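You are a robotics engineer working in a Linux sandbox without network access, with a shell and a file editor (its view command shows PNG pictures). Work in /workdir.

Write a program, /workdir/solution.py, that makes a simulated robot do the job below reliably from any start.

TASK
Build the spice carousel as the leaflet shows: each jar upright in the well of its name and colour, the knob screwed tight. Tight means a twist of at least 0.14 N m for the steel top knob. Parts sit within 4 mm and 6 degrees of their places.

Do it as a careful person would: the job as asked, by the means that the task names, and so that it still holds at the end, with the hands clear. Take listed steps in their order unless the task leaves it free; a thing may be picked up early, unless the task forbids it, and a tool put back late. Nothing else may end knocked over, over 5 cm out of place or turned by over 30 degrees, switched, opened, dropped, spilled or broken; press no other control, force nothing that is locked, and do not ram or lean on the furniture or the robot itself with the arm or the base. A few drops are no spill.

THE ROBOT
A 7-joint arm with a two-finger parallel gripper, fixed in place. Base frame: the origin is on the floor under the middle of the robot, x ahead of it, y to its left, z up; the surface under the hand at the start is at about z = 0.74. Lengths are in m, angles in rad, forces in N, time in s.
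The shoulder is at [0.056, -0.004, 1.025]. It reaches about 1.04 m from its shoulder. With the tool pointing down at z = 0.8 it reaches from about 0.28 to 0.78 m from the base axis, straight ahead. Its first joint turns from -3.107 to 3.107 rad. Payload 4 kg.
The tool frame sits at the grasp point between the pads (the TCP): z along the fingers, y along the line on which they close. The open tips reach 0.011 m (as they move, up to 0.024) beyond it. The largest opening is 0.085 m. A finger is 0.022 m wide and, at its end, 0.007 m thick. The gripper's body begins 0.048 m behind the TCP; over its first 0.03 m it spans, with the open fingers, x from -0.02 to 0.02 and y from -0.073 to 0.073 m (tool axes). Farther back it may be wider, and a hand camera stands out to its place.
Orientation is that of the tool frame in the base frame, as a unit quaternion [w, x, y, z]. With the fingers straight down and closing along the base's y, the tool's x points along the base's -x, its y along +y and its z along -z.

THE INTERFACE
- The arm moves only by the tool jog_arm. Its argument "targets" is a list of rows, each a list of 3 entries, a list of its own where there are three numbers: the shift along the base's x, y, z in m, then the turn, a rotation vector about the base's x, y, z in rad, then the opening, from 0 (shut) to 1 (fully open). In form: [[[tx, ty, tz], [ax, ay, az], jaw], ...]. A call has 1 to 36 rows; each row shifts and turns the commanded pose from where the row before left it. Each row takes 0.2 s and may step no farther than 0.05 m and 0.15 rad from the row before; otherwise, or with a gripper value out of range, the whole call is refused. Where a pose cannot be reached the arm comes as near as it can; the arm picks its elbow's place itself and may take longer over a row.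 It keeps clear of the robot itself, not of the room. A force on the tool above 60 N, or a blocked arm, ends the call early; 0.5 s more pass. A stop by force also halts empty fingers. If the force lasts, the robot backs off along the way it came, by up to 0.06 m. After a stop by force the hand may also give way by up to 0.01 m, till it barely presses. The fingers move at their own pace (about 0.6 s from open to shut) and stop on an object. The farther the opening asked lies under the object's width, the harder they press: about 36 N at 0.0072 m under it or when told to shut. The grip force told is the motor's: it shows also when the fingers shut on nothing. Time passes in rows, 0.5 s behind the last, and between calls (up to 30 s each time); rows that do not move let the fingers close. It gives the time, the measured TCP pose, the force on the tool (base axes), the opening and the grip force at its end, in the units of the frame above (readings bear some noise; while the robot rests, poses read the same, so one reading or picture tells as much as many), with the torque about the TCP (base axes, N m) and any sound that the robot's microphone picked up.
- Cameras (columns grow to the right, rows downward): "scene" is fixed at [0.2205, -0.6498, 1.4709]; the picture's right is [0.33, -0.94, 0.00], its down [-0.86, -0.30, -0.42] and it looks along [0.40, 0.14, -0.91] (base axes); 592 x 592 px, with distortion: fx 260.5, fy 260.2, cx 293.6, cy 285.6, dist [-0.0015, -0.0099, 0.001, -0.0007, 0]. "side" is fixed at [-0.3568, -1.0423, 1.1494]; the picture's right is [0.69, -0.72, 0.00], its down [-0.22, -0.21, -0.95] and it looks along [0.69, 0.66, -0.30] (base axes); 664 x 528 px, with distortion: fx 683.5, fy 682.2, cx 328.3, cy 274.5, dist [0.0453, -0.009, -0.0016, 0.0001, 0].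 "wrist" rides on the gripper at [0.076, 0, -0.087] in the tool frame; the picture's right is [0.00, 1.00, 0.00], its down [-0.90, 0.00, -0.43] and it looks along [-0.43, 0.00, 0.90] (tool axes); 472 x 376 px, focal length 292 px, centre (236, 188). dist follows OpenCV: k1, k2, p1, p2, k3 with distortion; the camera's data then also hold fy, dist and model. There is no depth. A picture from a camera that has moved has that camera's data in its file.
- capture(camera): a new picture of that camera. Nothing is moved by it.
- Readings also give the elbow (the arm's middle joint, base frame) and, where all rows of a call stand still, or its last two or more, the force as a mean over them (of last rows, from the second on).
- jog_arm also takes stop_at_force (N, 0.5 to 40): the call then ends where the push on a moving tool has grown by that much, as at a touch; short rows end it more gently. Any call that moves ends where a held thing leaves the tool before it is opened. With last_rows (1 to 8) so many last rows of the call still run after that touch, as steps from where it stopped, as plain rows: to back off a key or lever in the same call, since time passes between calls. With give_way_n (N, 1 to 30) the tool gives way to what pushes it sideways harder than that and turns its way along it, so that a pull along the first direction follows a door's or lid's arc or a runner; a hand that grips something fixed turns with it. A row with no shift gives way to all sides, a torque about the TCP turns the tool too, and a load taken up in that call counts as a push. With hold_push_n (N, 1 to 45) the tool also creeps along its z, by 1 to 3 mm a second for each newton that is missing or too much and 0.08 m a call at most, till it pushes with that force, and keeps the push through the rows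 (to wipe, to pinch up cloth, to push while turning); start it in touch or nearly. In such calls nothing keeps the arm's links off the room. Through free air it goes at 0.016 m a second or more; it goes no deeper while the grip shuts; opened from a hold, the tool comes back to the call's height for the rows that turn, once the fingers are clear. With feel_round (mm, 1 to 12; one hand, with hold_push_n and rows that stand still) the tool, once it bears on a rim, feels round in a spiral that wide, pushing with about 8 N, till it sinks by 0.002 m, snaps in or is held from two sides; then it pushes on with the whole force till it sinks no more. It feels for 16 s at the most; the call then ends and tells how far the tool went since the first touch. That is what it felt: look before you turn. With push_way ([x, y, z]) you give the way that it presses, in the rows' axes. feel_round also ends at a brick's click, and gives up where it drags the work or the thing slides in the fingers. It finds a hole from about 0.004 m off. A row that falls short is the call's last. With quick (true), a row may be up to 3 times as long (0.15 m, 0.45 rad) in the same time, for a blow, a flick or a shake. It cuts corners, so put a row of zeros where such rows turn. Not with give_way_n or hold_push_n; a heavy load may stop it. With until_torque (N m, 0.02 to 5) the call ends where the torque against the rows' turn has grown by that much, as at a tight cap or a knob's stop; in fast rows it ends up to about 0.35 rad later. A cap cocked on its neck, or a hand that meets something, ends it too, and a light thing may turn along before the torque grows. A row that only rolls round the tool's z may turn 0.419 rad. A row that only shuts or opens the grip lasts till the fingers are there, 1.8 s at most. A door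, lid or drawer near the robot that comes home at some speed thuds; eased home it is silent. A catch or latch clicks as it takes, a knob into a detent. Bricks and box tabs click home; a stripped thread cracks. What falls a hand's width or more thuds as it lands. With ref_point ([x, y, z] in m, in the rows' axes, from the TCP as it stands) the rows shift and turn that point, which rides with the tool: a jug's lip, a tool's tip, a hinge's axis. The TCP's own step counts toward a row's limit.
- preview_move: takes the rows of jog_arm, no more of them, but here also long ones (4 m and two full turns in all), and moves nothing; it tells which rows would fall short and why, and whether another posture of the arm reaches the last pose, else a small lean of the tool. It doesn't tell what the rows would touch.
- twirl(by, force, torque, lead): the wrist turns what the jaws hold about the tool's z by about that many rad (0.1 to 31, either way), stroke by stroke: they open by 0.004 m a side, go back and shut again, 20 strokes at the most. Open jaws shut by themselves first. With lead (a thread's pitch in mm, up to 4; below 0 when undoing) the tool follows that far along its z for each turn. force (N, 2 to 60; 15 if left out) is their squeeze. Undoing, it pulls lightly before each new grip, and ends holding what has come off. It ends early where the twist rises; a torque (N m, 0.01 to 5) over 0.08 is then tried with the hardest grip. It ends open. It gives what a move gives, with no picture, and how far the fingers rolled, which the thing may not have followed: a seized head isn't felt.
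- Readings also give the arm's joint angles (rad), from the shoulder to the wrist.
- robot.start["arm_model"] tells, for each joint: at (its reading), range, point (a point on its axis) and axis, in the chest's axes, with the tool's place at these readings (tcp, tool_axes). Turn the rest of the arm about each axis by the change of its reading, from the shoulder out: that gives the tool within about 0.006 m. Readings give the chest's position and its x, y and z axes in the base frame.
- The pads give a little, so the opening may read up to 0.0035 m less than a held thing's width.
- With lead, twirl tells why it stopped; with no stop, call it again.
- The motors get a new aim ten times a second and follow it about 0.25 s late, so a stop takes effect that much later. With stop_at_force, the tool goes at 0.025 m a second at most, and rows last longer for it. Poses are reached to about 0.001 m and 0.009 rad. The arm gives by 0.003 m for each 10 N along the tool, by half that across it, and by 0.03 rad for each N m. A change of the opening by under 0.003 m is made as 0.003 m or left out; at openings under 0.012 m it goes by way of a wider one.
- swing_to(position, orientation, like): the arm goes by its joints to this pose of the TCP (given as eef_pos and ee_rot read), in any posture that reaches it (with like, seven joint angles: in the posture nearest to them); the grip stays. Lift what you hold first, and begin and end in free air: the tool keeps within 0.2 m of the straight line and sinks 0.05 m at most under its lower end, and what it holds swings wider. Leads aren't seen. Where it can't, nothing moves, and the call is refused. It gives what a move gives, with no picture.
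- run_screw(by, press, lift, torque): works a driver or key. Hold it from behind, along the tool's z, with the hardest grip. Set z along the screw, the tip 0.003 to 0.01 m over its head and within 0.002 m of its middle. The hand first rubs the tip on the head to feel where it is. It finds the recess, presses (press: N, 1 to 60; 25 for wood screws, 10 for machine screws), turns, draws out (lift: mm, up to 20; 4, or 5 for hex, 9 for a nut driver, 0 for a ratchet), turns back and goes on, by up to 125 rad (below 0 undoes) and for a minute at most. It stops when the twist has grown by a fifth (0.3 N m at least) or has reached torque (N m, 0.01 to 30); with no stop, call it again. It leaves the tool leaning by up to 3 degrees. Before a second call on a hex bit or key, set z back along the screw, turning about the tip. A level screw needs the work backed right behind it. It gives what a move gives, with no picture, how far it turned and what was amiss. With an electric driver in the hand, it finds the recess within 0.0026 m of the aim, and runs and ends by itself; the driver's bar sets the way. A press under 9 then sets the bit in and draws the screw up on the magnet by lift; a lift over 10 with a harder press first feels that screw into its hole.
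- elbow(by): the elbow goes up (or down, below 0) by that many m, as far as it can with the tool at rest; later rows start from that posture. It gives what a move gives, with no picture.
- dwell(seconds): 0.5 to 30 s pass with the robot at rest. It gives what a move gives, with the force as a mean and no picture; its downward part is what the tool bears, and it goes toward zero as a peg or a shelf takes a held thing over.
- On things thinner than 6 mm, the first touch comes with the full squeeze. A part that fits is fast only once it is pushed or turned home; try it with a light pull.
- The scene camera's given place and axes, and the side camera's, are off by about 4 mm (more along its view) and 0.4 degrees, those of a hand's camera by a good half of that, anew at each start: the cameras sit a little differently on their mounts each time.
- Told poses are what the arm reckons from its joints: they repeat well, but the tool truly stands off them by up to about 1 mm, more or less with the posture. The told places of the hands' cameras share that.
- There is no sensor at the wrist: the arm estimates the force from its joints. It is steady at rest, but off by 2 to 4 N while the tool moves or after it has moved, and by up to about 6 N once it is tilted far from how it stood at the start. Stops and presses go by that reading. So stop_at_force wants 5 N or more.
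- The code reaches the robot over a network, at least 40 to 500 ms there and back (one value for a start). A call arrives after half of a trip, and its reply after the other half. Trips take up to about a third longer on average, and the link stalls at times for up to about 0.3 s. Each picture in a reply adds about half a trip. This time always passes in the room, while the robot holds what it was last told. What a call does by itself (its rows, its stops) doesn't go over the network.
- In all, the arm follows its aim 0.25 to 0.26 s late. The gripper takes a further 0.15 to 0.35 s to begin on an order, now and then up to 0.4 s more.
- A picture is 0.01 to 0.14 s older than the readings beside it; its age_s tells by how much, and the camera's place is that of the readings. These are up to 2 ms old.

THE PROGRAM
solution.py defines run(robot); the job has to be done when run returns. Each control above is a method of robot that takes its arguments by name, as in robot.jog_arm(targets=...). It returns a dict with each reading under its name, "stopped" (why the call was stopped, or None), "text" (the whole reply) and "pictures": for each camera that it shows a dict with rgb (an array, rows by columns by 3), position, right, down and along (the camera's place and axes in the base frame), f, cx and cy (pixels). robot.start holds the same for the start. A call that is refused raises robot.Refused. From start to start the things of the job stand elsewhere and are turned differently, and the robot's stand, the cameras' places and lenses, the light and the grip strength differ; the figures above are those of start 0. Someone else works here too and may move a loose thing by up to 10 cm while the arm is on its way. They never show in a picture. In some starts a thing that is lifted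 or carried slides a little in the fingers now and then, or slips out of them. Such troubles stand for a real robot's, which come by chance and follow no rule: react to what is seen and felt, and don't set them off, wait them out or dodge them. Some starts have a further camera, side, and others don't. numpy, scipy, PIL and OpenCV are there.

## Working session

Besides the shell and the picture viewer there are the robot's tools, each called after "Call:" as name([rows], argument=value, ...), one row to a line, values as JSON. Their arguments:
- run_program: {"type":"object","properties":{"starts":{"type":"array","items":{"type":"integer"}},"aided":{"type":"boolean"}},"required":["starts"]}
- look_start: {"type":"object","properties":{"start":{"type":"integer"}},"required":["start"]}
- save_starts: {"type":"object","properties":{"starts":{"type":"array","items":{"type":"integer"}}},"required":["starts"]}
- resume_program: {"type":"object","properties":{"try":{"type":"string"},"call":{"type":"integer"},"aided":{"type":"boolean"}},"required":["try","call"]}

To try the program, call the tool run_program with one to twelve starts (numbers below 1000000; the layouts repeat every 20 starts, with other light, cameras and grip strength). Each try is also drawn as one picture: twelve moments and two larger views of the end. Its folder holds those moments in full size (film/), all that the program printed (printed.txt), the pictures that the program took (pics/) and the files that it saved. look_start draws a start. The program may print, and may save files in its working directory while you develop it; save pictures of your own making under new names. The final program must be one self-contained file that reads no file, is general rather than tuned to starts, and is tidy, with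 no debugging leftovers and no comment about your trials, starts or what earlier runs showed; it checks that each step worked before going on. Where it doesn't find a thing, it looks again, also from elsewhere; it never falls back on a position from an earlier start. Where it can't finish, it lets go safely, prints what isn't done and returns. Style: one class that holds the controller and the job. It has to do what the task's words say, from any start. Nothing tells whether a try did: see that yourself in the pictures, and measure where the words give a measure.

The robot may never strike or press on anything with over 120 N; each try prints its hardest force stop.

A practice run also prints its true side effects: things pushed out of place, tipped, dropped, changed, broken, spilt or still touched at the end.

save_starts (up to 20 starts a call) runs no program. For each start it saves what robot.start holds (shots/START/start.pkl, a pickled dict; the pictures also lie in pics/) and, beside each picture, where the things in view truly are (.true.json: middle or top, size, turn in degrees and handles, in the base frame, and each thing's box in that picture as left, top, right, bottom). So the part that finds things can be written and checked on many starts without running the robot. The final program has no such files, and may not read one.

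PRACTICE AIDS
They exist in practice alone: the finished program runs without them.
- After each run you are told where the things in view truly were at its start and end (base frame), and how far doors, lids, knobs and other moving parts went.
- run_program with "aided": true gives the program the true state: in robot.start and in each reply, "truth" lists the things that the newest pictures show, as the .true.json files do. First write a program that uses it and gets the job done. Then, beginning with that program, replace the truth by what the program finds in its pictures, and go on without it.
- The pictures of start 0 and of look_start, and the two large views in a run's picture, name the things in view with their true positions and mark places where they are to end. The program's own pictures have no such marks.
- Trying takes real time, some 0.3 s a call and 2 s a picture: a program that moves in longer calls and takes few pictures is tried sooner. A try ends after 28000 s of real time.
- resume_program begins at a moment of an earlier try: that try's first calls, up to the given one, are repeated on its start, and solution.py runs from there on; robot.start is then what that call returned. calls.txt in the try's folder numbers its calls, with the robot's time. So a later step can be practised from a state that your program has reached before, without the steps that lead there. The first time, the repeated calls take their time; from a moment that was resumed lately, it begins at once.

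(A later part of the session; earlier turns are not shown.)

```bash
cd /workdir; wc -l dev/*.py; cat dev/job.py
```

```text
     7 dev/a1.py
    13 dev/a2.py
    12 dev/a3.py
    17 dev/a4.py
    16 dev/a5.py
    12 dev/a6.py
    17 dev/a7.py
    37 dev/a8.py
    13 dev/a9.py
    57 dev/base.py
     7 dev/data.py
    61 dev/dbg.py
    16 dev/e1.py
    18 dev/e2.py
    25 dev/e3.py
     8 dev/ed.py
   168 dev/find.py
    70 dev/fit0.py
    39 dev/geo.py
   599 dev/job.py
    49 dev/lib.py
    59 dev/p1.py
    75 dev/p2.py
   103 dev/plan.py
     7 dev/sheet.py
    13 dev/t1.py
    12 dev/t2.py
    18 dev/t3.py
    28 dev/t4.py
    19 dev/t5.py
    36 dev/tune.py
    37 dev/tv.py
   451 dev/vision.py
  2119 total


# ---------------------------------------------------------------- the job

class CarouselBuilder:
    """Drives the robot through the leaflet's steps. A step that fails raises RuntimeError and is done anew."""

    def __init__(self, robot):
        self.robot = robot
        self.mount = np.zeros(6)
        self.board = None
        self.parts = {}
        self.built = ["base"]
        self.held = None
        self.last_seen = None
        self.alarms = []
        self.tight = False
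        self.note(robot.start)
        self.opening = FULL_OPENING

    # ------------------------------------------------------------ moving

    def note(self, reply):
        """Takes in the readings of a reply; a held part rides with the tool."""
        self.pos, self.gap = np.array(reply["eef_pos"], float), reply["finger_gap"]
        self.rot = Rotation.from_quat(np.roll(reply["ee_rot"], -1)).as_matrix()
        self.joints, self.stopped = np.array(reply["joint angles"], float), reply.get("stopped") or ""
        if self.held:
            part = self.held.part
            part.pos, part.rot = self.pos + self.rot @ self.held.offset, self.rot @ self.held.axes
            if "left the tool" in self.stopped or self.gap < part.shape.grip.width - 6 * MM:
                self.held, self.last_seen = None, middle(self.parts.pop(part.name))
                raise RuntimeError(f"the {part.name} slipped out of the fingers")

    def follow(self, poses, pace=FREE_PACE, guarded=False):
        """Moves the tool through the poses. A guarded move may end at a touch; any other has to arrive."""
        rows, (pos, rot) = [], (self.pos, self.rot)
        for next_pos, next_rot in poses:
            shift, spin = next_pos - pos, turn_between(rot, next_rot)
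            count = int(max(np.linalg.norm(shift) / pace, np.linalg.norm(spin) / (0.08 if self.held else 0.14))) + 1
            rows += [[(shift / count).tolist(), (spin / count).tolist(), self.opening / FULL_OPENING]] * count
            pos, rot = next_pos, next_rot
        guard = {"stop_at_force": TOUCH_FORCE} if guarded else {}
        for first in range(0, len(rows), 36):
            self.note(self.robot.jog_arm(targets=rows[first:first + 36], **guard))
            if self.stopped:
                break
        arrived = np.linalg.norm(pos - self.pos) < 8 * MM and np.linalg.norm(turn_between(self.rot, rot)) < 0.05
        if not guarded and (self.stopped or not arrived):
            raise RuntimeError(f"the hand didn't get to {pos.round(3)}: {self.stopped or 'it fell short'}")

    def set_opening(self, opening):
        self.opening = min(opening, FULL_OPENING)
        self.note(self.robot.jog_arm(targets=[[[0, 0, 0], [0, 0, 0], self.opening / FULL_OPENING]] * 3))

    def travel_height(self):
        """A height of the TCP at which the empty hand passes over everything on the board."""
        tops = [points_of(part)[:, 2].max() for part in self.parts.values()]
        return max(tops + [TABLE_TOP + BOARD_THICKNESS + BASE.height]) + (80 if self.missing() else 45) * MM

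    def travel(self, pos, rot):
        """Takes the hand up, across and down to a pose, straightening the arm first if its joints have drifted."""
        start, goal = raised(self.pos, self.rot, self.travel_height()), raised(pos, rot, self.travel_height())
        if start[0][2] > self.pos[2] + 5 * MM:
            self.follow([start])
        if not reachable(*start) or np.abs(self.joints - posture(*start)).max() > 0.6:
            self.straighten_arm()
            start = self.pos, self.rot
        winding = np.abs(posture(*goal) - posture(*start))[4:].max()
        shares = np.linspace(0, 1, 2 + int(max(np.linalg.norm(goal[0] - start[0]) / 0.08, winding / 0.24)))[1:]
        across = zip(start[0] + shares[:, None] * (goal[0] - start[0]), blend(start, goal, shares))
        self.follow([*across, (pos, rot)])

    def straighten_arm(self):
        """Swings the arm into its plain posture, high up and near the robot."""
        facing = bearing_of(self.pos - SHOULDER)
        pos, rot = SHOULDER + 0.42 * heading(facing) + 0.02 * UP, downward(facing)
        self.note(self.robot.swing_to(position=pos.tolist(), like=posture(pos, rot).tolist(),
                                      orientation=np.roll(Rotation.from_matrix(rot).as_quat(), 1).tolist()))

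    # ------------------------------------------------------------ looking

    def look(self):
        picture = self.robot.capture(camera="wrist")["pictures"]["wrist"]
        view = make_view(picture, (self.pos, self.rot, self.gap))
        aim(view, self.mount)
        hide_fingers(view)
        return view

    def tour(self, stations):
        """Pictures from those of the poses that the hand can take."""
        self.opening, views = FULL_OPENING, []
        heights = relief(self.board, self.parts.values(), 10 * MM)
        for pos, rot in stations:
            if reachable(pos, rot, 0.05) and self.hand_room(heights, pos, rot, FULL_OPENING) > 15 * MM:
                self.travel(pos, rot)
                views.append(self.look())
        return views

    def stations_over(self, places):
        """Poses from which the camera looks straight down on these places, given in the board's axes."""
        rot = downward(bearing_of(-self.board.rot[:, 1]), CAMERA_SLANT)
        return [(self.board.pos + self.board.rot @ [x, y, 0.36] - rot @ CAMERA, rot) for x, y in places]

    def stations_round(self, target):
        """Poses from which the camera looks at the target from several sides."""
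        stations = []
        for side, tilt in ((-1.9, 0), (-1.1, 0.8), (0, 0), (1.1, 0.8), (1.9, 0)):
            rot = downward(bearing_of(target - SHOULDER) + side, tilt)
            sight = rot @ [0.15 - math.sin(CAMERA_SLANT), 0, math.cos(CAMERA_SLANT)]
            eye_height = self.travel_height() + (rot @ CAMERA)[2]
            stations.append((target + sight * (eye_height - target[2]) / sight[2] - rot @ CAMERA, rot))
        return stations

    def tiles(self, least_inset, most_inset=1.0):
        """The middles of the search tiles that lie so far inside the board's edge."""
        spots = square(0.7, TILE) @ self.board.rot.T + self.board.pos
        depths = inset(self.board, spots)
        return spots[(depths > least_inset) & (depths <= most_inset)]

    def locate_board(self):
        """Finds the board with the fixed camera and, if that fails, with the hand's camera as well."""
        views = [make_view(self.robot.capture(camera="scene")["pictures"]["scene"])]
        aim(views[0], np.zeros(6))
        for facing in (0.0, -0.7, -1.4, 0.7, 1.4, None):
            board, contrast = find_board(views, TABLE_TOP + BOARD_THICKNESS)
            if contrast > 0.05:
                return board
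            if facing is not None:
                self.travel(SHOULDER + 0.5 * heading(facing) + 0.2 * UP, downward(facing, CAMERA_SLANT))
                views.append(self.look())
        raise RuntimeError("the board is nowhere to be seen")

    def overview(self):
        """Pictures of the whole board from above, with one from over the carousel."""
        places = [(x, 0.05) for x in np.linspace(0.4, -0.4, 6)]
        if "base" in self.parts:
            x, y, _ = (self.parts["base"].pos - self.board.pos) @ self.board.rot
            places.append((x, y + 0.03))
        return self.tour(self.stations_over(sorted(places, reverse=True)))

    def first_overview(self):
        """Finds the board and what stands on it, and calibrates the hand's camera on the way."""
        self.board = self.locate_board()
        views = self.overview()
        refine(views, sliding(self.board), reaches=(16, 10, 6, 3, 2))
        self.search(views, (0,), self.tiles(0), small=False)
        views += self.tour(self.stations_round(self.board.pos))
        self.calibrate(views)
        self.search(views, (0,), self.tiles(-TILE / 2))
        self.calibrate(views)
        return views

    def survey(self):
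        """Finds where every part is now: first where it was, then in ever less likely places and stances."""
        views = self.overview() if self.mount.any() else self.first_overview()
        self.confirm(views)
        self.search(views, (0,), self.tiles(-TILE / 2))
        if self.missing():
            centre = self.board.pos if self.last_seen is None else self.last_seen
            ground = relief(self.board, self.parts.values(), 10 * MM)[cells(self.board, centre)]
            views += self.tour(self.stations_round(np.r_[centre[:2], min(ground, self.board.pos[2] + 0.1) + 0.02]))
            nearby = [spot for spot in self.tiles(-TILE) if flat_distance(spot, centre) < 0.15]
            self.search(views, (0, 0.12, 0.28, 0.55, 0.9, 1.25, math.pi / 2), nearby)
            self.search(views, (0, math.pi / 2), self.tiles(-TILE / 2))
        if self.missing():
            beside = [(-0.55, 0.08), (-0.3, -0.08), (0, -0.08), (0.3, -0.08), (0.55, 0.08)]
            views += self.tour(self.stations_over(beside))
            self.search(views, (0, math.pi / 2), self.tiles(-0.2, 0))
        if self.missing():
            raise RuntimeError("not to be found: " + ", ".join(self.missing()))
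        self.built += [name for name in self.waiting() if self.is_seated(self.parts[name])]

    def missing(self):
        return [name for name in SHAPES if name not in self.parts]

    def others(self, name):
        return [part for part in self.parts.values() if part.name != name]

    def calibrate(self, views):
        """Fits the camera's mount and the board's height together with the places of the parts."""
        parts = list(self.parts.values())
        if parts:
            ways = [way for part in parts for way in sliding(part)] + [freedom(parts, UP, spread=2 * MM)]
            self.board.pos = self.board.pos + refine(views, ways, parts, self.mount, (6, 5, 4, 3, 2, 1.5, 1.5))[-7] * UP

    def settle(self, part, views):
        """Fits a loose part in all ways, taking it as at rest where it nearly stands or lies on a flat top."""
        others = self.others(part.name)
        refine(views, sliding(part) + tipping(part, 5 * MM, 0.15), others, reaches=(6, 4, 3, 2, 1.5, 1.5))
        level = self.board.pos[2] - BOARD_THICKNESS * (inset(self.board, middle(part)) < 0)
        axis, lean = part.rot[:, 2], lean_of(part)
        if abs(points_of(part)[:, 2].min() - level) < 3 * MM and (lean < 0.05 or abs(lean - math.pi / 2) < 0.06):
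            rest = UP if lean < 0.05 else unit(axis * [1, 1, 0])
            turn_about([part], middle(part), turn(np.cross(axis, rest)))
            part.pos = part.pos + (level - points_of(part)[:, 2].min()) * UP
            refine(views, sliding(part), others, reaches=(2, 1.5, 1.5))
        return evidence(part, views, others)

    def confirm(self, views):
        """Keeps the parts that the pictures show at their known places, and forgets the others."""
        if "base" in self.parts and not self.fit_carousel(views):
            self.refind_carousel(views)
        exposed = self.built[self.built.index(self.top_plate()) + 1:]
        for name in list(self.parts):
            if name in exposed or name not in self.built:
                part = self.parts[name]
                start = middle(part)
                there = self.settle(part, views) > FOUND and np.linalg.norm(middle(part) - start) < 15 * MM
                if name in exposed and not (there and self.is_seated(part)):
                    self.built.remove(name)
                if not there:
                    del self.parts[name]

    def refind_carousel(self, views):
        """Looks all over the board for the carousel, with what is on it, by its top plate."""
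        stack, plate = [self.parts[name] for name in self.built], self.parts[self.top_plate()]
        outline = make_part("", BASE if plate.shape is BASE else BARE_TIER, [0, 0, plate.pos[2]])
        guesses = [(outline, square(TILE / 2, 3 * MM) + spot * [1, 1, 0]) for spot in self.tiles(-0.1)]
        for guess in candidates(guesses, views, [unexplained(view, ()) for view in views], 5):
            refine(views, sliding(guess), reaches=(4, 3, 2))
            shift = guess.pos - plate.pos
            for part in stack:
                part.pos = part.pos + shift * [1, 1, 0]
            if plate.shape.wells:
                spin_to_wells(self.borne_by(plate.name), views, stack)
            if self.fit_carousel(views, FOUND):
                return
        raise RuntimeError("the carousel is not to be found")

    def search(self, views, leans, spots, small=True):
        """Looks for the missing parts, resting round the spots at any of these leans."""
        for outlines in ((BASE, BARE_TIER), (JAR, SPACER, BEARING, KNOB) * small):
            found = []
            for outline in outlines:
                names = [name for name in self.missing() if (BARE_TIER if name in SPICES else SHAPES[name]) is outline]
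                if names:
                    clues = [unexplained(view, self.parts.values()) for view in views]
                    heights = relief(self.board, self.parts.values(), -2 * MM)
                    guesses = [*resting_guesses(outline, leans, spots, self.board, heights)]
                    if "base" in self.parts:
                        up_the_post = np.arange(10, 160, 2)[:, None] * MM * UP
                        guesses.append((make_part("", outline, self.parts["base"].pos), up_the_post))
                    count = len(names) + (3 if outline.radius > 0.05 else 12) * (1 + (len(leans) > 1))
                    for guess in candidates(guesses, views, clues, count):
                        found += self.readings_of(guess, names, views)
            self.adopt([part for share, part in sorted(found, key=lambda item: -item[0]) if share > FOUND], views)

    def readings_of(self, guess, names, views):
        """The missing parts that a candidate may be, each fitted and with its support."""
        share = self.settle(guess, views)
        if guess.shape is not BARE_TIER:
            return [(share, guess)]
        tiers = [make_part("", SHAPES[name], guess.pos, guess.rot) for name in names if share > IN_PLACE]
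        for tier in tiers:
            spin_to_wells([tier], views, self.parts.values())
        return [(self.settle(tier, views), tier) for tier in tiers]

    def adopt(self, found, views):
        """Takes the found parts, best first, as the missing ones; jars and wells are told apart by colour."""
< truncated lines 295-365 >
...) < 0.1
        return in_place and (self.tight or part.name != "knob")

    def fit_carousel(self, views, least=IN_PLACE):
        """Fits the carousel's place and the turn of its tiers, and tells whether it is where it stood."""
        stack = [self.parts[name] for name in self.built]
        for part in stack[1:]:
            seat = self.seat_of(part.name)
            part.pos, part.rot = seat.pos, turn(bearing_of(part.rot[:, 0]) * UP) if part.shape.wells else seat.rot
        ways, plate = [freedom(stack, EAST), freedom(stack, NORTH)], self.parts[self.top_plate()]
        if plate.shape.wells:
            group = self.borne_by(plate.name)
            ways += [freedom(group, spin=UP, spread=0.1)] + [freedom(group, spin=e, spread=0.01) for e in (EAST, NORTH)]
        refine(views, ways, self.parts.values(), reaches=(7, 5, 3, 2, 1.5))
        return support(plate, views, self.parts.values())[0] > least

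    # ------------------------------------------------------------ planning

    def hand_room(self, heights, pos, rot, gap):
        return headroom(heights, self.board, hand_points(gap) @ rot.T + pos)

    def holds(self, part, tilt, reliefs):
        """The facings from which the hand can come to the part and leave it, each with a cost."""
        gap, height, costs = part.shape.grip.width + PLAY, self.travel_height(), {}
        for step in range(36):
            pose = grasp_pose(part, step * math.pi / 18, tilt)
            back = backed_off(*pose)
            if pose[1][2, 2] < -0.3 and all(reachable(*one, 0.12) for one in (pose, back, raised(*back, height))):
                hands = (*pose, gap), (*back, gap), (*back, FULL_OPENING)
                rooms = [min(self.hand_room(heights, *hand) for hand in hands) for heights in reliefs]
                if rooms[0] > -1.5 * MM:
                    joints = posture(*pose)
                    costs[step] = (sum(room < 0 for room in rooms) + 0.04 * joints[6] ** 2 + 0.1 * joints[4] ** 2
                                   + 2 * max(0, 0.6 - joints[5]) + 2 * max(0, 0.6 - joints[3]))
        return costs

    def plan(self, part, goal, upright_tool=False):
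        """The best grip for taking the part to the goal: facing, tilt and how far it is spun on the way."""
        reliefs = [relief(self.board, self.others(part.name), margin * MM) for margin in (2, 5, 9)]
        options = []
        for tilt in (0,) if upright_tool else part.shape.grip.tilts:
            takes = self.holds(part, tilt, reliefs)
            leaves = self.holds(goal, tilt, reliefs) if takes else {}
            twist = turn_between(part.rot, goal.rot)[2]
            options += [(takes[a] + leaves[b] + abs(tilt) + 0.1 * abs(wrap(twist + (b - a) * math.pi / 18)), a, b, tilt)
                        for a in takes for b in leaves if a == b or not part.shape.wells]
        way = self.way(part, goal)
        for _, a, b, tilt in sorted(options)[:60]:
            start, end = grasp_pose(part, a * math.pi / 18, tilt), grasp_pose(goal, b * math.pi / 18, tilt)
            if all(reachable(*pose, 0.05) for pose in self.carry_path(part, start, end, way, reliefs[2])):
                return Record(facing=a * math.pi / 18, tilt=tilt, spin=turn((b - a) * math.pi / 18 * UP))
        return None

    def way(self, part, goal):
        heights = relief(self.board, self.others(part.name), part.shape.radius + 10 * MM)
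        return route(self.board, heights, middle(part), middle(goal))

    def carry_path(self, part, start, end, way, heights):
        """Tool poses that take a part along the way: low over the bare board, and up well before anything high."""
        centre, load = (middle(part) - start[0]) @ start[1], (points_of(part) - start[0]) @ start[1]
        body = np.vstack([hand_points(part.shape.grip.width), load])
        rots = blend(start, end, np.clip(np.linspace(0, 1.3, len(way)), 0, 1))
        places = np.array([spot - rot @ centre * [1, 1, 0] for spot, rot in zip(way, rots)])
        needs = np.array([-headroom(heights, self.board, body @ rot.T + pos) for pos, rot in zip(places, rots)])
        needs[[0, -1]] = np.maximum(needs[[0, -1]], [start[0][2], end[0][2]])
        poses, height = [], needs[0]
        for index in range(len(way) - 1):
            if needs[index:index + 3].max() > height + 3 * MM:
                height = needs[index:index + 20].max()
            height = min(height, needs[index:].max())
            poses += [(places[k] + (height + CARRY_GAP) * UP, rots[k]) for k in (index, index + 1)
                      if k > index or not poses or abs(poses[-1][0][2] - height - CARRY_GAP) > 2 * MM]
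        return poses

    def free_spots(self, part):
        """Places on the board, near the part, with room round them."""
        heights = relief(self.board, self.others(part.name), part.shape.radius + 35 * MM)
        spots = [spot for spot in self.tiles(part.shape.radius + 15 * MM) if heights[cells(self.board, spot)] < spot[2] + MM]
        return sorted(spots, key=lambda spot: flat_distance(spot, middle(part)))[:12]

    # ------------------------------------------------------------ handling

    def pick(self, part, plan):
        """Goes to the part, checks twice on the way that it is still there, and grips it."""
        width = part.shape.grip.width
        self.opening = FULL_OPENING
        self.travel(*raised(*backed_off(*grasp_pose(part, plan.facing, plan.tilt)), self.travel_height()))
        for _ in range(2):
            if not self.refit(part, self.inspect()):
                self.last_seen = middle(part)
                raise RuntimeError(f"the {part.name} isn't where it was")
            pos, rot = grasp_pose(part, plan.facing, plan.tilt)
            self.follow([backed_off(pos, rot)])
        self.set_opening(width + PLAY)
        self.follow([(pos - 8 * MM * rot[:, 2], rot)], GUARDED_PACE, guarded=True)
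        if not self.stopped:
            self.follow([(pos, rot)], TOUCH_PACE, guarded=True)
        if np.linalg.norm(self.pos - pos) > 5 * MM:
            raise RuntimeError(f"the fingers met something on their way to the {part.name}")
        self.set_opening(width - PLAY)
        if not -4.5 * MM < self.gap - width < 2.5 * MM:
            self.set_opening(width + PLAY)
            raise RuntimeError(f"the fingers closed to {self.gap:.4f} m, which isn't the {part.name}")
        self.held = Record(part=part, offset=(part.pos - self.pos) @ self.rot * [1, 0, 1], axes=self.rot.T @ part.rot,
                           origin=(self.pos, self.rot))

    def refit_held(self, view):
        """Sees whether the part has slid or swung in the fingers, and goes by where it is now."""
        part, (x, y, z) = self.held.part, self.rot.T
        tall, trials = part.shape.height > 20 * MM, []
        for drop in np.arange(5) * 3 * MM:
            for swing in (0, -0.08, 0.08, -0.16, 0.16) if tall else (0,):
                trial = copy_of(part)
                trial.shape = LIDDED_JAR if part.shape is JAR else part.shape
                turn_about([trial], self.pos + 12 * MM * z, turn(swing * y))
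                trial.pos = trial.pos - drop * (UP - y * y[2])
                refine([view], [freedom([trial], x, spread=MM), freedom([trial], z, spread=MM),
                                freedom([trial], spin=y, spread=0.03 if tall else 0.002)], reaches=(4, 3, 2, 1.5))
                shift = np.linalg.norm(points_of(trial) - points_of(part), axis=1).max()
                trials.append((support(trial, [view])[0] - min(0.15, 30 * shift), shift, trial))
        merit, shift, best = max(trials, key=lambda item: item[0])
        if shift > 2.5 * MM and merit > IN_PLACE:
            part.pos, part.rot = best.pos, best.rot
            self.held.offset, self.held.axes = (part.pos - self.pos) @ self.rot, self.rot.T @ part.rot

    def tool_for(self, goal, spin):
        """The tool pose that puts the held part at the goal."""
        rot = goal.rot @ spin @ self.held.axes.T
        return goal.pos - rot @ self.held.offset, rot

    def carry(self, goal, spin):
        """Lifts the held part and brings it over the goal, with a look after lifting and one from the way's top."""
        part = self.held.part
        self.follow([(self.pos + CARRY_GAP * UP, self.rot)], 10 * MM)
        for to_the_top in (True, False):
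            self.inspect()
            lowered = make_part(part.name, part.shape, part.pos - CARRY_GAP * UP, part.rot)
            path = self.carry_path(lowered, (self.pos - CARRY_GAP * UP, self.rot), self.tool_for(goal, spin),
                                   self.way(part, goal), relief(self.board, self.others(part.name), 9 * MM))
            top = np.argmax([pos[2] for pos, _ in path])
            self.follow(path[:top + 1] if to_the_top else path, CARRY_PACE)

    def lower(self, pos, rot, entry=0.0):
        """Sinks onto the pose till the held part bears, most gently where it enters its seat; tells how far short."""
        self.follow([raised(pos, rot, self.pos[2])], GUARDED_PACE)
        for _ in range(2):
            heights = [self.pos[2] - pos[2]]
            while heights[-1] > -9 * MM:
                gently = heights[-1] < 10 * MM or entry - 18 * MM < heights[-1] < entry + 10 * MM
                heights.append(heights[-1] - (TOUCH_PACE if gently else GUARDED_PACE))
            self.follow([(pos + height * UP, rot) for height in heights[1:]], guarded=True)
            short = self.pos[2] - pos[2]
            if not self.stopped and short < heights[-1] + 1.2 * MM:
                raise RuntimeError(f"the {self.held.part.name} found nothing to rest on")
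            if short < 1.5 * MM:
                break
        return short

    def release(self):
        """Opens the fingers and takes the hand back and up."""
        if self.held:
            width, self.held = self.held.part.shape.grip.width, None
            self.set_opening(width + PLAY)
        back = backed_off(self.pos, self.rot)
        self.follow([back], 10 * MM)
        self.opening = FULL_OPENING
        self.follow([raised(*back, self.travel_height())])

    def seat(self, name, spin):
        """Lowers the held part into its well or down the post, trying round the aim if it catches."""
        hover = self.pos[2]
        for nudge in [np.zeros(3)] * 2 + [2 * MM * heading(k * math.pi / 2) for k in range(4)]:
            view = self.inspect()
            in_view = support(self.parts[self.top_plate()], [view], self.parts.values())[1] > 100
            if in_view and name not in SPICES and not self.fit_carousel([view]):
                raise RuntimeError("the carousel isn't where it stood")
            seat = self.seat_of(name)
            seat.pos = seat.pos + nudge + THREAD_LENGTH * UP * (name == "knob")
            entry = WELL_DEPTH if name in COLOURS else self.parts["base"].pos[2] + BASE.height - seat.pos[2]
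            if self.lower(*self.tool_for(seat, spin), entry) < (2.5 if name == "knob" else 3.5) * MM:
                return
            self.follow([raised(self.pos, self.rot, hover)], 10 * MM)
        raise RuntimeError(f"the {name} won't go home")

    def tighten(self):
        """Screws the knob down till it resists with the full twist."""
        self.held = None
        for _ in range(6):
            self.note(self.robot.twirl(by=31, force=20, torque=KNOB_TORQUE, lead=THREAD_PITCH_MM))
            self.opening, self.tight = self.gap, "torque asked" in self.stopped
            if self.tight:
                return
        raise RuntimeError("the knob doesn't come tight")

    def stand_up(self, part):
        """Sets a part that can't go to its place from where it lies upright on a free spot."""
        for spot in self.free_spots(part):
            for lying in (part, flipped(part)) if part.shape is SPACER else (part,):
                goal = make_part(part.name, part.shape, spot, pointing(lying.rot[:, 2]).T @ lying.rot)
                plan = self.plan(lying, goal)
                if plan:
                    self.parts[part.name] = lying
                    self.pick(lying, plan)
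                    self.carry(goal, plan.spin)
                    self.inspect()
                    self.lower(*self.tool_for(goal, plan.spin))
                    self.last_seen = spot
                    return self.release()
        raise RuntimeError(f"the hand can't get at the {part.name}")

    def install(self, name):
        """Takes one part to its place on the carousel and checks that it sits there."""
        part, seat = self.parts[name], self.seat_of(name)
        plan = lean_of(part) < 0.5 and self.plan(part, seat, upright_tool=name == "knob")
        if not plan:
            self.stand_up(part)
            return self.survey()
        on_its_thread = name == "knob" and np.linalg.norm(part.pos - seat.pos) < THREAD_LENGTH
        self.pick(part, plan)
        if not on_its_thread:
            self.carry(seat, plan.spin)
            self.seat(name, plan.spin)
        if name == "knob":
            self.tighten()
        self.release()
        view = self.look()
        self.built.append(name)
        if not (self.fit_carousel([view]) and self.refit(part, view) and self.is_seated(part)):
            self.last_seen = middle(self.parts[self.built.pop()])
            raise RuntimeError(f"the {name} isn't seen in its place")

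    def let_go(self):
        """Puts a held part back where it was taken, and takes the hand clear."""
        try:
            if self.held:
                pos, rot = self.held.origin
                height = self.travel_height() + self.pos[2] - points_of(self.held.part)[:, 2].min() - 25 * MM
                self.follow([raised(self.pos, self.rot, height)], CARRY_PACE)
                self.travel(*raised(pos, rot, height))
                self.lower(pos, rot)
        except (RuntimeError, self.robot.Refused) as trouble:
            print("Setback:", trouble)
        try:
            self.release()
        except (RuntimeError, self.robot.Refused) as trouble:
            print("Setback:", trouble)

    def build(self):
        """Works through the steps; after a setback it lets go, looks afresh and goes on."""
        fruitless = 0
        while fruitless < 6:
            done = len(self.built)
            try:
                self.survey()
                if not self.waiting():
                    print("The carousel is built and the knob is tight.")
                    return
                while self.waiting():
                    post = self.parts["base"].pos
                    self.install(min(self.waiting(), key=lambda name: flat_distance(self.parts[name].pos, post)))
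            except (RuntimeError, self.robot.Refused) as trouble:
                print("Setback:", trouble)
                self.let_go()
            fruitless = 0 if len(self.built) > done else fruitless + 1
        print("Not done:", ", ".join(name for step in STEPS for name in step if name not in self.built))


def run(robot):
    CarouselBuilder(robot).build()
```

```bash
cd /workdir; head -40 runs/008_start29/out.txt | cut -c1-330; echo ...; awk '$1>733' runs/008_start29/out.txt | grep -v "refit_held\|carry q\|pick gap\|plan " | cut -c1-260
```

```text
   0.0 wall 13:51:19
  10.2     swing_to [0.4638, -0.1154, 1.0452] F [0.5, -0.2, -1.4] gap 0.0852   
  26.3   search 1 missing ['chili', 'cayenne', 'turmeric', 'sumac', 'pepper', 'thyme', 'juniper', 'salt', 'clove', 'spacer', 'bearing', 'knob'] (7.8s)
  46.9     swing_to [0.3183, -0.3312, 1.045] F [-1.3, -1.5, 0.3] gap 0.0852   
  68.2     swing_to [0.2126, -0.3913, 1.045] F [-0.1, -0.3, 0.3] gap 0.0852   
  72.5   calibrate [-0.9 -1.5 -4.  -1.8  2.8 -1.9] level 0.7541 (0.6s)
  72.5   search 1 missing [] (10.0s)
  72.5   calibrate [-1.  -1.7 -4.  -2.2  3.  -2. ] level 0.7539 (1.9s)
  72.5   fit_carousel True 0.77 err[-0.4 -0.5 -1.6] tilt 0/0 (0.1s)
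  72.5   confirm missing [] built 1 base0.77 bamb0.78 waln0.75 chil0.89 suma0.88 clov0.86 pepp0.86 spac0.86 caye0.82 thym0.82 juni0.84 knob0.73 bear0.71 salt0.74 turm0.74 (2.9s)
  72.5   survey cayenne [ 0.614 -0.16   0.754] err[ 0.4 -1.1  1.9] tilt 0/0; knob [ 0.236 -0.472  0.754] err[-0.1 -0.9  2. ] tilt 0/0; bearing [ 0.433 -0.281  0.754] err[ 0.2 -0.5  2.4] tilt 0/0 (24.6s)
  72.5 INSTALL bearing
  72.5   plan bearing (3.84, 0.87, 0.0) (0.3s)
  97.8   refit bearing True 0.78/68 err[ 1.  -0.2  2.4] tilt 0/0 (0.0s)
 100.1   refit bearing True 0.79/115 err[0.  0.3 2.4] tilt 0/0 (0.0s)
 110.5   pick gap 0.0516 q [ 0.21  1.24  0.85  1.39 -0.07  1.19 -2.03] nominal [-0.21  1.09  0.    1.37  0.67  1.36 -2.6 ] (0.3s)
 112.0   refit_held 0.74/130 off [-12.3  -0.   21.3] err[-0.   0.8  1.8] tilt 0/0 (0.0s)
 116.8   refit_held 0.75/129 off [-12.3  -0.   21.3] err[1.1 0.3 1.4] tilt 0/0 (0.0s)
 121.0   carry q [-0.16  1.12  0.93  0.93  0.05  1.47 -1.7 ] nominal [-0.48  1.01  0.    0.9   0.78  1.63 -2.08] (0.4s)
 121.0   refit_held 0.64/129 off [-12.3  -0.   21.3] err[0.3 0.7 2. ] tilt 0/0 (0.0s)
 134.6     jog_arm [0.4588, -0.4518, 0.7908] F [-2.6, 0.5, 2.2] gap 0.0516 stopped in row 12: the force on the tool changed by as much   
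 136.4     jog_arm [0.4587, -0.4518, 0.7908] F [-2.4, 0.6, 2.3] gap 0.0516 stopped in row 5: the force on the tool changed by as much a  
 136.4   lower short 2.8 (0.0s)
 142.4   fit_carousel True 0.76/188 err[-0.7 -0.5 -1.6] tilt 0/0 (0.0s)
 142.4   refit bearing True 0.91/58 err[-0.2 -1.  -0.6] tilt 0/0 (0.0s)
 142.4 INSTALL walnut tier
 142.4   plan walnut tier (0.52, 0.87, 0.0) (0.5s)
 149.6     swing_to [0.3547, -0.2994, 1.0446] F [-1.7, -0.7, -1.3] gap 0.0848   
 155.1   refit walnut tier True 0.75/839 err[ 0.5 -1.   1.6] tilt 0/0 yaw -136.0 (0.0s)
 157.2   refit walnut tier True 0.78/1148 err[ 0.3 -0.5  1.6] tilt 0/0 yaw -136.0 (0.1s)
 167.2   pick gap 0.0296 q [-1.36  1.14 -0.72  1.62 -0.57  0.39  1.93] nominal [-0.95  0.98  0.    1.64 -1.38  0.84  2.44] (0.3s)
 168.7   refit_held 0.51/798 off [-18.9  -0.   29.1] err[-0.4  0.1  1.6] tilt 0/0 yaw -136.0 (0.5s)
 173.0   refit_held 0.52/809 off [-18.9  -0.   29.1] err[-0.9  0.4  2.1] tilt 0/0 yaw -136.0 (0.5s)
 178.6   carry q [-1.59  0.87 -0.6   1.32 -0.48  1.06  1.77] nominal [-1.28  0.79  0.    1.34 -0.92  1.26  2.04] (1.3s)
 178.6   refit_held 0.70/806 off [-18.9  -0.   29.1] err[-0.2 -0.   1.9] tilt 0/0 yaw -136.0 (0.5s)
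 192.4     jog_arm [0.442, -0.4607, 0.8099] F [0.4, -1.4, 0.0] gap 0.0296 stopped in row 13: the force on the tool changed by as much   
 194.2     jog_arm [0.4421, -0.4607, 0.8099] F [-1.3, -0.2, 0.6] gap 0.0296 stopped in row 5: the force on the tool changed by as much a  
 194.2   lower short 2.8 (0.0s)
 199.9   fit_carousel True 0.67/863 err[ 0.5 -1.  -1.1] tilt 0/1 yaw -136.0 (0.1s)
 199.9   refit walnut tier True 0.67/863 err[ 0.6 -1.1 -1.1] tilt 0/1 yaw -136.0 (0.0s)
...
 733.1   fit_carousel True 0.64/813 err[-1.  -0.6 -1.1] tilt 2/2 yaw -135.0 (0.1s)
 733.1   refit clove True 0.58/84 err[-1.8  1.9 -2.1] tilt 2/2 (0.0s)
 733.1 INSTALL salt
 738.0   refit salt True 0.96/48 err[ 0.9 -0.6  1.9] tilt 0/0 (0.0s)
 740.7   refit salt True 0.92/81 err[ 0.4 -0.9  1.9] tilt 0/0 (0.0s)
 766.6   fit_carousel True 0.67/323 err[-1.2 -0.7 -1.1] tilt 2/1 yaw -135.0 (0.1s)
 773.0     jog_arm [0.4928, -0.4981, 0.923] F [-0.2, -0.2, 0.5] gap 0.04 stopped in row 18: the force on the tool changed by as much   
 775.2     jog_arm [0.4924, -0.4973, 0.9226] F [0.2, -0.7, 0.6] gap 0.04 stopped in row 7: the force on the tool changed by as much a  
 775.2   lower short 1.7 (0.0s)
 780.4   fit_carousel True 0.58/507 err[ 0.3 -0.5 -1.1] tilt 0/2 yaw -136.0 (0.1s)
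 780.4   refit salt True 0.85/66 err[ 0.  -0.6  0.6] tilt 0/2 (0.0s)
 780.4 INSTALL juniper
 785.5   refit juniper True 0.86/54 err[ 0.3 -1.   1.9] tilt 0/0 (0.0s)
 787.7   refit juniper True 0.91/89 err[ 0.2 -1.1  1.9] tilt 0/0 (0.0s)
 811.0   fit_carousel True 0.59/420 err[ 1.  -0.1 -1.1] tilt 0/1 yaw -136.0 (0.2s)
 817.6     jog_arm [0.41, -0.4985, 0.9243] F [0.2, 0.2, 0.2] gap 0.0392 stopped in row 19: the force on the tool changed by as much   
 819.7     jog_arm [0.4082, -0.4985, 0.924] F [0.8, 0.2, 0.2] gap 0.0392 stopped in row 6: the force on the tool changed by as much a  
 819.7   lower short 1.5 (0.0s)
 825.1   fit_carousel True 0.55/478 err[ 0.1 -0.3 -1.1] tilt 0/1 yaw -136.0 (0.2s)
 825.1   refit juniper True 0.68/87 err[-0.1  2.  -2. ] tilt 0/1 (0.0s)
 825.1 INSTALL knob
 828.3 Setback: the bamboo tier has been moved
 852.0   fit_carousel True 0.57 err[ 0.2 -0.7 -1.1] tilt 0/1 yaw -136.0 (1.0s)
 852.0   confirm missing [] built 13 base0.38 bamb0.57 waln0.61 chil0.13 suma0.09 clov0.82 pepp0.14 spac0.00 caye0.23 thym0.84 juni0.85 knob0.69 bear0.00 salt0.63 turm0.14 (1.5s)
 852.0   survey knob [ 0.236 -0.472  0.754] err[-0.2 -1.1  2. ] tilt 0/0; salt [ 0.489 -0.496  0.863] err[-0.7 -0.3 -0.2] tilt 0/8 (1.7s)
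 852.0 INSTALL salt
 858.2 Setback: the salt has been moved
 880.5   fit_carousel True 0.54 err[ 0.  -0.5 -1.1] tilt 0/1 yaw -136.0 (0.9s)
 880.5   confirm missing [] built 13 base0.31 bamb0.54 waln0.59 chil0.13 suma0.09 clov0.82 pepp0.16 spac0.00 caye0.22 thym0.81 juni0.82 knob0.70 bear0.00 salt0.67 turm0.14 (1.4s)
 880.5   survey thyme [ 0.409 -0.417  0.865] err[ 0.4 -1.1  2. ] tilt 0/3; knob [ 0.236 -0.472  0.754] err[-0.2 -1.1  2. ] tilt 0/0; salt [ 0.489 -0.496  0.864] err[-0.9  0.1  0.2] tilt 0/9 (1.7s)
 880.5 INSTALL salt
 886.5 Setback: the salt has been moved
 897.1     swing_to [0.4747, -0.0634, 1.0451] F [1.0, -0.7, -1.7] gap 0.0852   
 913.1   fit_carousel True 0.56 err[ 0.1 -0.6 -1.1] tilt 0/1 yaw -136.0 (0.9s)
 913.1   confirm missing [] built 13 base0.37 bamb0.56 waln0.62 chil0.12 suma0.08 clov0.84 pepp0.15 spac0.00 caye0.24 thym0.89 juni0.82 knob0.71 bear0.00 salt0.69 turm0.14 (1.4s)
 913.1   survey knob [ 0.236 -0.472  0.754] err[-0.1 -1.   2. ] tilt 0/0; salt [ 0.488 -0.496  0.864] err[-1.3 -0.1  0.6] tilt 0/10 (1.6s)
 913.1 INSTALL salt
 919.2   refit salt True 0.69/69 err[-2.5  1.6  0.6] tilt 0/10 (0.0s)
 920.9   refit salt True 0.68/70 err[-2.6  1.7  0.6] tilt 0/10 (0.0s)
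 936.6   fit_carousel True 0.63/316 err[-0.4  0.1 -1.1] tilt 0/1 yaw -136.0 (0.1s)
 942.9     jog_arm [0.4928, -0.4995, 0.922] F [0.3, -0.7, 1.3] gap 0.04 stopped in row 18: the force on the tool changed by as much   
 945.1     jog_arm [0.4928, -0.4992, 0.9221] F [0.4, -0.7, 1.7] gap 0.04 stopped in row 6: the force on the tool changed by as much a  
 945.1   lower short 2.4 (0.0s)
 950.5   fit_carousel True 0.62/416 err[ 0.3 -0.1 -1.1] tilt 0/2 yaw -136.0 (0.2s)
 950.5   refit salt True 0.90/68 err[-0.3 -0.5  1. ] tilt 0/2 (0.0s)
 950.5 INSTALL knob
 954.1   refit knob True 0.79/69 err[ 0.4 -1.3  2. ] tilt 0/0 (0.0s)
 956.4   refit knob True 0.73/117 err[ 0.2 -1.3  2. ] tilt 0/0 (0.0s)
 978.9   fit_carousel True 0.62/394 err[ 0.5 -0.3 -1.1] tilt 0/1 yaw -136.0 (0.2s)
 984.9     jog_arm [0.4524, -0.4578, 0.9539] F [-0.6, 0.6, 0.5] gap 0.0296 stopped in row 15: the force on the tool changed by as much   
 986.9     jog_arm [0.4524, -0.4578, 0.9539] F [1.8, -0.8, 0.7] gap 0.0296 stopped in row 6: the force on the tool changed by as much a  
 986.9   lower short 2.6 (0.0s)
 988.4   fit_carousel True 0.62/388 err[ 0.7 -0.4 -1.1] tilt 0/1 yaw -136.0 (0.2s)
 994.1     jog_arm [0.4524, -0.4578, 0.9542] F [0.1, 0.1, -0.2] gap 0.0296 stopped in row 15: the force on the tool changed by as much   
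 996.1     jog_arm [0.4524, -0.4578, 0.9542] F [0.8, 0.1, -0.6] gap 0.0296 stopped in row 5: the force on the tool changed by as much a  
 996.1   lower short 2.9 (0.0s)
 997.5   fit_carousel True 0.62/389 err[ 0.7 -0.4 -1.1] tilt 0/1 yaw -136.0 (0.2s)
1002.8     jog_arm [0.4528, -0.4576, 0.957] F [-0.2, -0.1, -2.0] gap 0.0296 stopped in row 12: the force on the tool changed by as much   
1004.7     jog_arm [0.4531, -0.4587, 0.954] F [-1.7, 1.5, -0.6] gap 0.0296 stopped in row 6: the force on the tool changed by as much a  
1004.7   lower short 2.7 (0.0s)
1006.2   fit_carousel True 0.65/386 err[ 0.6 -0.3 -1.1] tilt 0/1 yaw -136.0 (0.2s)
1011.9     jog_arm [0.4524, -0.4576, 0.9538] F [2.5, -2.9, -0.3] gap 0.0296 stopped in row 15: the force on the tool changed by as much   
1013.9     jog_arm [0.4524, -0.4578, 0.9538] F [1.5, 0.3, 0.4] gap 0.0296 stopped in row 6: the force on the tool changed by as much a  
1013.9   lower short 2.5 (0.0s)
1076.7     twirl [0.4521, -0.4563, 0.9523] F [-0.9, -0.7, -1.8] gap 0.0444   15.533
1149.3     twirl [0.4516, -0.4562, 0.9512] F [0.2, -0.4, -1.4] gap 0.0444   15.708
1189.7     twirl [0.4519, -0.4569, 0.95] F [-0.1, -0.3, -1.4] gap 0.0448 the twist at the wrist rose to the torque asked for  5.62
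1193.2   fit_carousel True 0.54/414 err[ 0.8  0.3 -1.1] tilt 0/1 yaw -136.0 (0.2s)
1193.2   refit knob True 0.62/112 err[ 0.7  0.1 -1.9] tilt 0/0 (0.0s)
1200.6     swing_to [0.3332, -0.3189, 1.0454] F [1.0, -0.3, -0.2] gap 0.0848   
1220.0   fit_carousel True 0.56 err[ 0.8 -0.3 -1.1] tilt 0/1 yaw -136.0 (1.0s)
1220.0   confirm missing [] built 14 base0.00 bamb0.54 waln0.61 chil0.12 suma0.08 clov0.81 pepp0.21 spac0.00 caye0.23 thym0.89 juni0.84 knob0.79 bear0.00 salt0.66 turm0.14 (1.5s)
1220.0   survey thyme [ 0.409 -0.414  0.865] err[ 0.6 -0.7  2. ] tilt 0/1; salt [ 0.492 -0.498  0.866] err[0.  0.1 2.8] tilt 0/1 (1.7s)
1220.0 INSTALL thyme
1226.7   refit thyme True 0.85/68 err[ 1.1 -1.1  2. ] tilt 0/1 (0.0s)
1228.3   refit thyme True 0.89/73 err[ 1.3 -1.1  2. ] tilt 0/1 (0.0s)
1243.6   fit_carousel True 0.49/395 err[ 0.4  0.5 -1.1] tilt 0/0 yaw -136.0 (0.2s)
1250.2     jog_arm [0.41, -0.414, 0.9245] F [0.5, -1.6, 1.7] gap 0.0392 stopped in row 19: the force on the tool changed by as much   
1252.4     jog_arm [0.4091, -0.414, 0.9244] F [2.5, -1.5, 2.2] gap 0.0392 stopped in row 6: the force on the tool changed by as much a  
1252.4   lower short 2.4 (0.0s)
1257.6   fit_carousel True 0.53/347 err[-0.7  0.  -1.1] tilt 0/0 yaw -136.0 (0.2s)
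1257.6   refit thyme True 0.74/67 err[-0.6  0.9 -0.9] tilt 0/0 (0.0s)
1278.2   fit_carousel True 0.54 err[ 0.2 -0.7 -1.1] tilt 0/1 yaw -136.0 (1.0s)
1278.2   confirm missing [] built 14 base0.00 bamb0.54 waln0.60 chil0.12 suma0.07 clov0.82 pepp0.12 spac0.00 caye0.20 thym0.87 juni0.82 knob0.82 bear0.00 salt0.61 turm0.12 (1.5s)
1278.2   survey salt [ 0.492 -0.499  0.866] err[-0.2  0.8  3.2] tilt 0/1 (1.7s)
1278.2 INSTALL salt
1284.4   refit salt True 0.96/73 err[ 1.  -0.3  3.2] tilt 0/1 (0.0s)
1286.0   refit salt True 0.93/81 err[ 0.7 -0.3  3.2] tilt 0/1 (0.0s)
1301.8   fit_carousel True 0.68/227 err[ 0.  -0.3 -1.1] tilt 1/0 yaw -136.0 (0.1s)
1307.8     jog_arm [0.4922, -0.5, 0.9257] F [-0.7, -0.7, -0.6] gap 0.04 stopped in row 17: the force on the tool changed by as much   
1310.0     jog_arm [0.4925, -0.5008, 0.9245] F [-0.2, 0.0, 0.7] gap 0.04 stopped in row 7: the force on the tool changed by as much a  
1310.0   lower short 3.3 (0.0s)
1315.4   fit_carousel True 0.59/348 err[ 0.5 -0.  -1.1] tilt 0/2 yaw -136.0 (0.1s)
1315.4   refit salt True 0.91/58 err[ 0.6 -0.9  0.6] tilt 0/2 (0.0s)
1335.2   fit_carousel True 0.54 err[ 0.9 -0.6 -1.1] tilt 0/1 yaw -136.0 (1.0s)
1335.2   confirm missing [] built 14 base0.00 bamb0.53 waln0.61 chil0.13 suma0.09 clov0.79 pepp0.18 spac0.00 caye0.22 thym0.87 juni0.83 knob0.78 bear0.00 salt0.63 turm0.14 (1.5s)
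1335.2   survey salt [ 0.491 -0.499  0.866] err[-0.2 -0.5  3.1] tilt 0/2 (1.8s)
1335.2 INSTALL thyme
1341.7   refit thyme True 0.92/65 err[ 0.9 -0.8  2. ] tilt 0/1 (0.0s)
1343.4   refit thyme True 0.87/72 err[ 1.  -0.8  2. ] tilt 0/1 (0.0s)
1358.9   fit_carousel True 0.51/398 err[-0.3 -0.1 -1.1] tilt 0/1 yaw -136.0 (0.2s)
1365.5     jog_arm [0.4092, -0.4152, 0.9246] F [-1.2, 0.2, 0.3] gap 0.0392 stopped in row 19: the force on the tool changed by as much   
1367.7     jog_arm [0.4088, -0.4152, 0.925] F [0.3, -0.9, 0.8] gap 0.0392 stopped in row 6: the force on the tool changed by as much a  
1367.7   lower short 2.7 (0.0s)
1373.0   fit_carousel True 0.57/351 err[-0.6  0.2 -1.1] tilt 0/0 yaw -135.0 (0.2s)
1373.0   refit thyme True 0.74/69 err[-1.4  0.6 -1. ] tilt 0/0 (0.0s)
1393.3   fit_carousel True 0.53 err[ 0.1 -0.8 -1.1] tilt 0/1 yaw -135.0 (1.1s)
1393.3   confirm missing [] built 15 base0.00 bamb0.53 waln0.60 chil0.12 suma0.06 clov0.79 pepp0.16 spac0.00 caye0.20 thym0.86 juni0.86 knob0.79 bear0.00 salt0.64 turm0.12 (1.7s)
1393.3   survey salt [ 0.493 -0.499  0.866] err[-0.7 -0.   3.2] tilt 0/0 (2.0s)
1393.3 The carousel is built and the knob is tight.
1393.3 wall 14:28:45 cpu 77
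```

```bash
cd /workdir; sed -n 293,368p dev/job.py; for s in 24 25 26 28 29 30 31 32; do echo "=== $s"; grep -h "wall\|Setback\|built and\|Not done" runs/008_start$s/out.txt | cut -c1-200; grep "lower short" runs/008_start$s/out.txt | awk '{printf "%s ", $4}'; echo; done
```

```text
    def inspect(self):
        """A picture, once it is seen from it how the held part sits and that nothing else has been moved."""
        view = self.look()
        if self.held:
            self.refit_held(view)
        for name, part in self.parts.items():
            loose = name not in self.built and not (self.held and part is self.held.part)
            if (loose or name == self.top_plate()) and self.alarms.count(name) < 2 and self.is_gone(part, view):
                self.alarms.append(name)
                self.last_seen = middle(part)
                raise RuntimeError(f"the {name} has been moved")
        return view

    # ------------------------------------------------------------ the carousel

    def waiting(self):
        """The parts of the leaflet's first step that isn't complete."""
        return next((todo for todo in ([name for name in step if name not in self.built] for step in STEPS) if todo), [])

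    def top_plate(self):
        return [name for name in self.built if name == "base" or name in SPICES][-1]

    def borne_by(self, tier):
        return [self.parts[name] for name in (tier, *SPICES[tier]) if name in self.built]

    def seat_of(self, name):
        """The part as it is to sit on the carousel."""
        for tier_name, spices in SPICES.items():
            if name in spices:
                tier = self.parts[tier_name]
                return make_part(name, JAR, tier.pos + tier.rot @ tier.wells[name], tier.rot)
        yaw = 0.0
        if name in SPICES:
            yaw = bearing_of(self.board.rot[:, 1]) - bearing_of(self.parts[name].wells[SPICES[name][0]])
        return make_part(name, SHAPES[name], self.parts["base"].pos + SEATS[name] * UP, turn(yaw * UP))

    def is_seated(self, part):
        in_place = np.linalg.norm(middle(part) - middle(self.seat_of(part.name))) < 4 * MM and lean_of(part) < 0.1
        return in_place and (self.tight or part.name != "knob")

    def fit_carousel(self, views, least=IN_PLACE):
        """Fits the carousel's place and the turn of its tiers, and tells whether it is where it stood."""
        stack = [self.parts[name] for name in self.built]
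        for part in stack[1:]:
            seat = self.seat_of(part.name)
            part.pos, part.rot = seat.pos, turn(bearing_of(part.rot[:, 0]) * UP) if part.shape.wells else seat.rot
        ways, plate = [freedom(stack, EAST), freedom(stack, NORTH)], self.parts[self.top_plate()]
        if plate.shape.wells:
            group = self.borne_by(plate.name)
            ways += [freedom(group, spin=UP, spread=0.1)] + [freedom(group, spin=e, spread=0.01) for e in (EAST, NORTH)]
        refine(views, ways, self.parts.values(), reaches=(7, 5, 3, 2, 1.5))
        return support(plate, views, self.parts.values())[0] > least

    # ------------------------------------------------------------ planning

    def hand_room(self, heights, pos, rot, gap):
        return headroom(heights, self.board, hand_points(gap) @ rot.T + pos)

    def holds(self, part, tilt, reliefs):
        """The facings from which the hand can come to the part and leave it, each with a cost."""
        gap, height, costs = part.shape.grip.width + PLAY, self.travel_height(), {}
        for step in range(36):
            pose = grasp_pose(part, step * math.pi / 18, tilt)
            back = backed_off(*pose)
            if pose[1][2, 2] < -0.3 and all(reachable(*one, 0.12) for one in (pose, back, raised(*back, height))):
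                hands = (*pose, gap), (*back, gap), (*back, FULL_OPENING)
                rooms = [min(self.hand_room(heights, *hand) for hand in hands) for heights in reliefs]
                if rooms[0] > -1.5 * MM:
                    joints = posture(*pose)
                    costs[step] = (sum(room < 0 for room in rooms) + 0.04 * joints[6] ** 2 + 0.1 * joints[4] ** 2
                                   + 2 * max(0, 0.6 - joints[5]) + 2 * max(0, 0.6 - joints[3]))
        return costs

    def plan(self, part, goal, upright_tool=False):
        """The best grip for taking the part to the goal: facing, tilt and how far it is spun on the way."""
=== 24
   0.0 wall 13:51:15
 817.1 The carousel is built and the knob is tight.
 817.1 wall 14:13:09 cpu 49
-0.1 0.3 0.6 0.7 0.3 0.5 -0.3 0.1 0.8 -0.1 -0.0 -0.5 -1.2 0.3 
=== 25
   0.0 wall 13:50:50
 816.5 The carousel is built and the knob is tight.
 816.5 wall 14:12:34 cpu 50
-0.1 -0.6 -0.7 -0.1 0.0 0.2 -0.1 0.3 -0.5 -1.2 -0.9 -2.0 -1.3 0.0 
=== 26
   0.0 wall 13:51:22
 347.6 Setback: the sumac slipped out of the fingers
 498.3 Setback: the thyme slipped out of the fingers
 912.0 The carousel is built and the knob is tight.
 912.0 wall 14:15:37 cpu 61
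-0.2 -0.6 -0.3 -0.2 1.1 0.8 0.6 -2.1 1.0 -1.0 -1.2 -0.3 -0.6 0.2 
=== 28
   0.0 wall 13:50:51
 808.8 The carousel is built and the knob is tight.
 808.8 wall 14:12:03 cpu 52
-3.0 -0.2 -0.1 -0.2 -0.3 -0.0 0.1 -0.2 -0.2 -0.9 -0.7 -1.5 -1.3 0.2 
=== 29
   0.0 wall 13:51:19
 549.5 Setback: the walnut tier has been moved
 828.3 Setback: the bamboo tier has been moved
 858.2 Setback: the salt has been moved
 886.5 Setback: the salt has been moved
1393.3 The carousel is built and the knob is tight.
1393.3 wall 14:28:45 cpu 77
2.8 2.8 3.1 3.1 3.7 4.0 3.8 3.7 3.6 3.3 4.0 3.0 2.2 2.9 -0.1 3.0 2.1 2.9 1.7 1.5 2.4 2.6 2.9 2.7 2.5 2.4 3.3 2.7 
=== 30
   0.0 wall 13:50:49
  84.9 Setback: the fingers closed to 0.0640 m, which isn't the bearing
 812.0 The carousel is built and the knob is tight.
 812.0 wall 14:12:50 cpu 54
0.0 -0.2 -0.5 -0.7 0.0 0.3 0.4 0.0 -0.1 -1.1 -0.7 -1.8 -1.6 0.1 
=== 31
   0.0 wall 13:50:47
 818.4 The carousel is built and the knob is tight.
 818.4 wall 14:12:34 cpu 50
0.4 0.5 0.2 0.2 0.4 0.0 0.9 -0.3 -0.4 -1.1 0.1 -0.5 -1.2 -0.1 
=== 32
   0.0 wall 13:51:22
  82.1 Setback: the base has been moved
 839.9 The carousel is built and the knob is tight.
 839.9 wall 14:13:08 cpu 55
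0.3 -0.2 0.1 -0.2 -0.4 -0.2 0.5 0.2 -0.2 -1.2 -0.7 -1.2 -0.2 -0.0 
```

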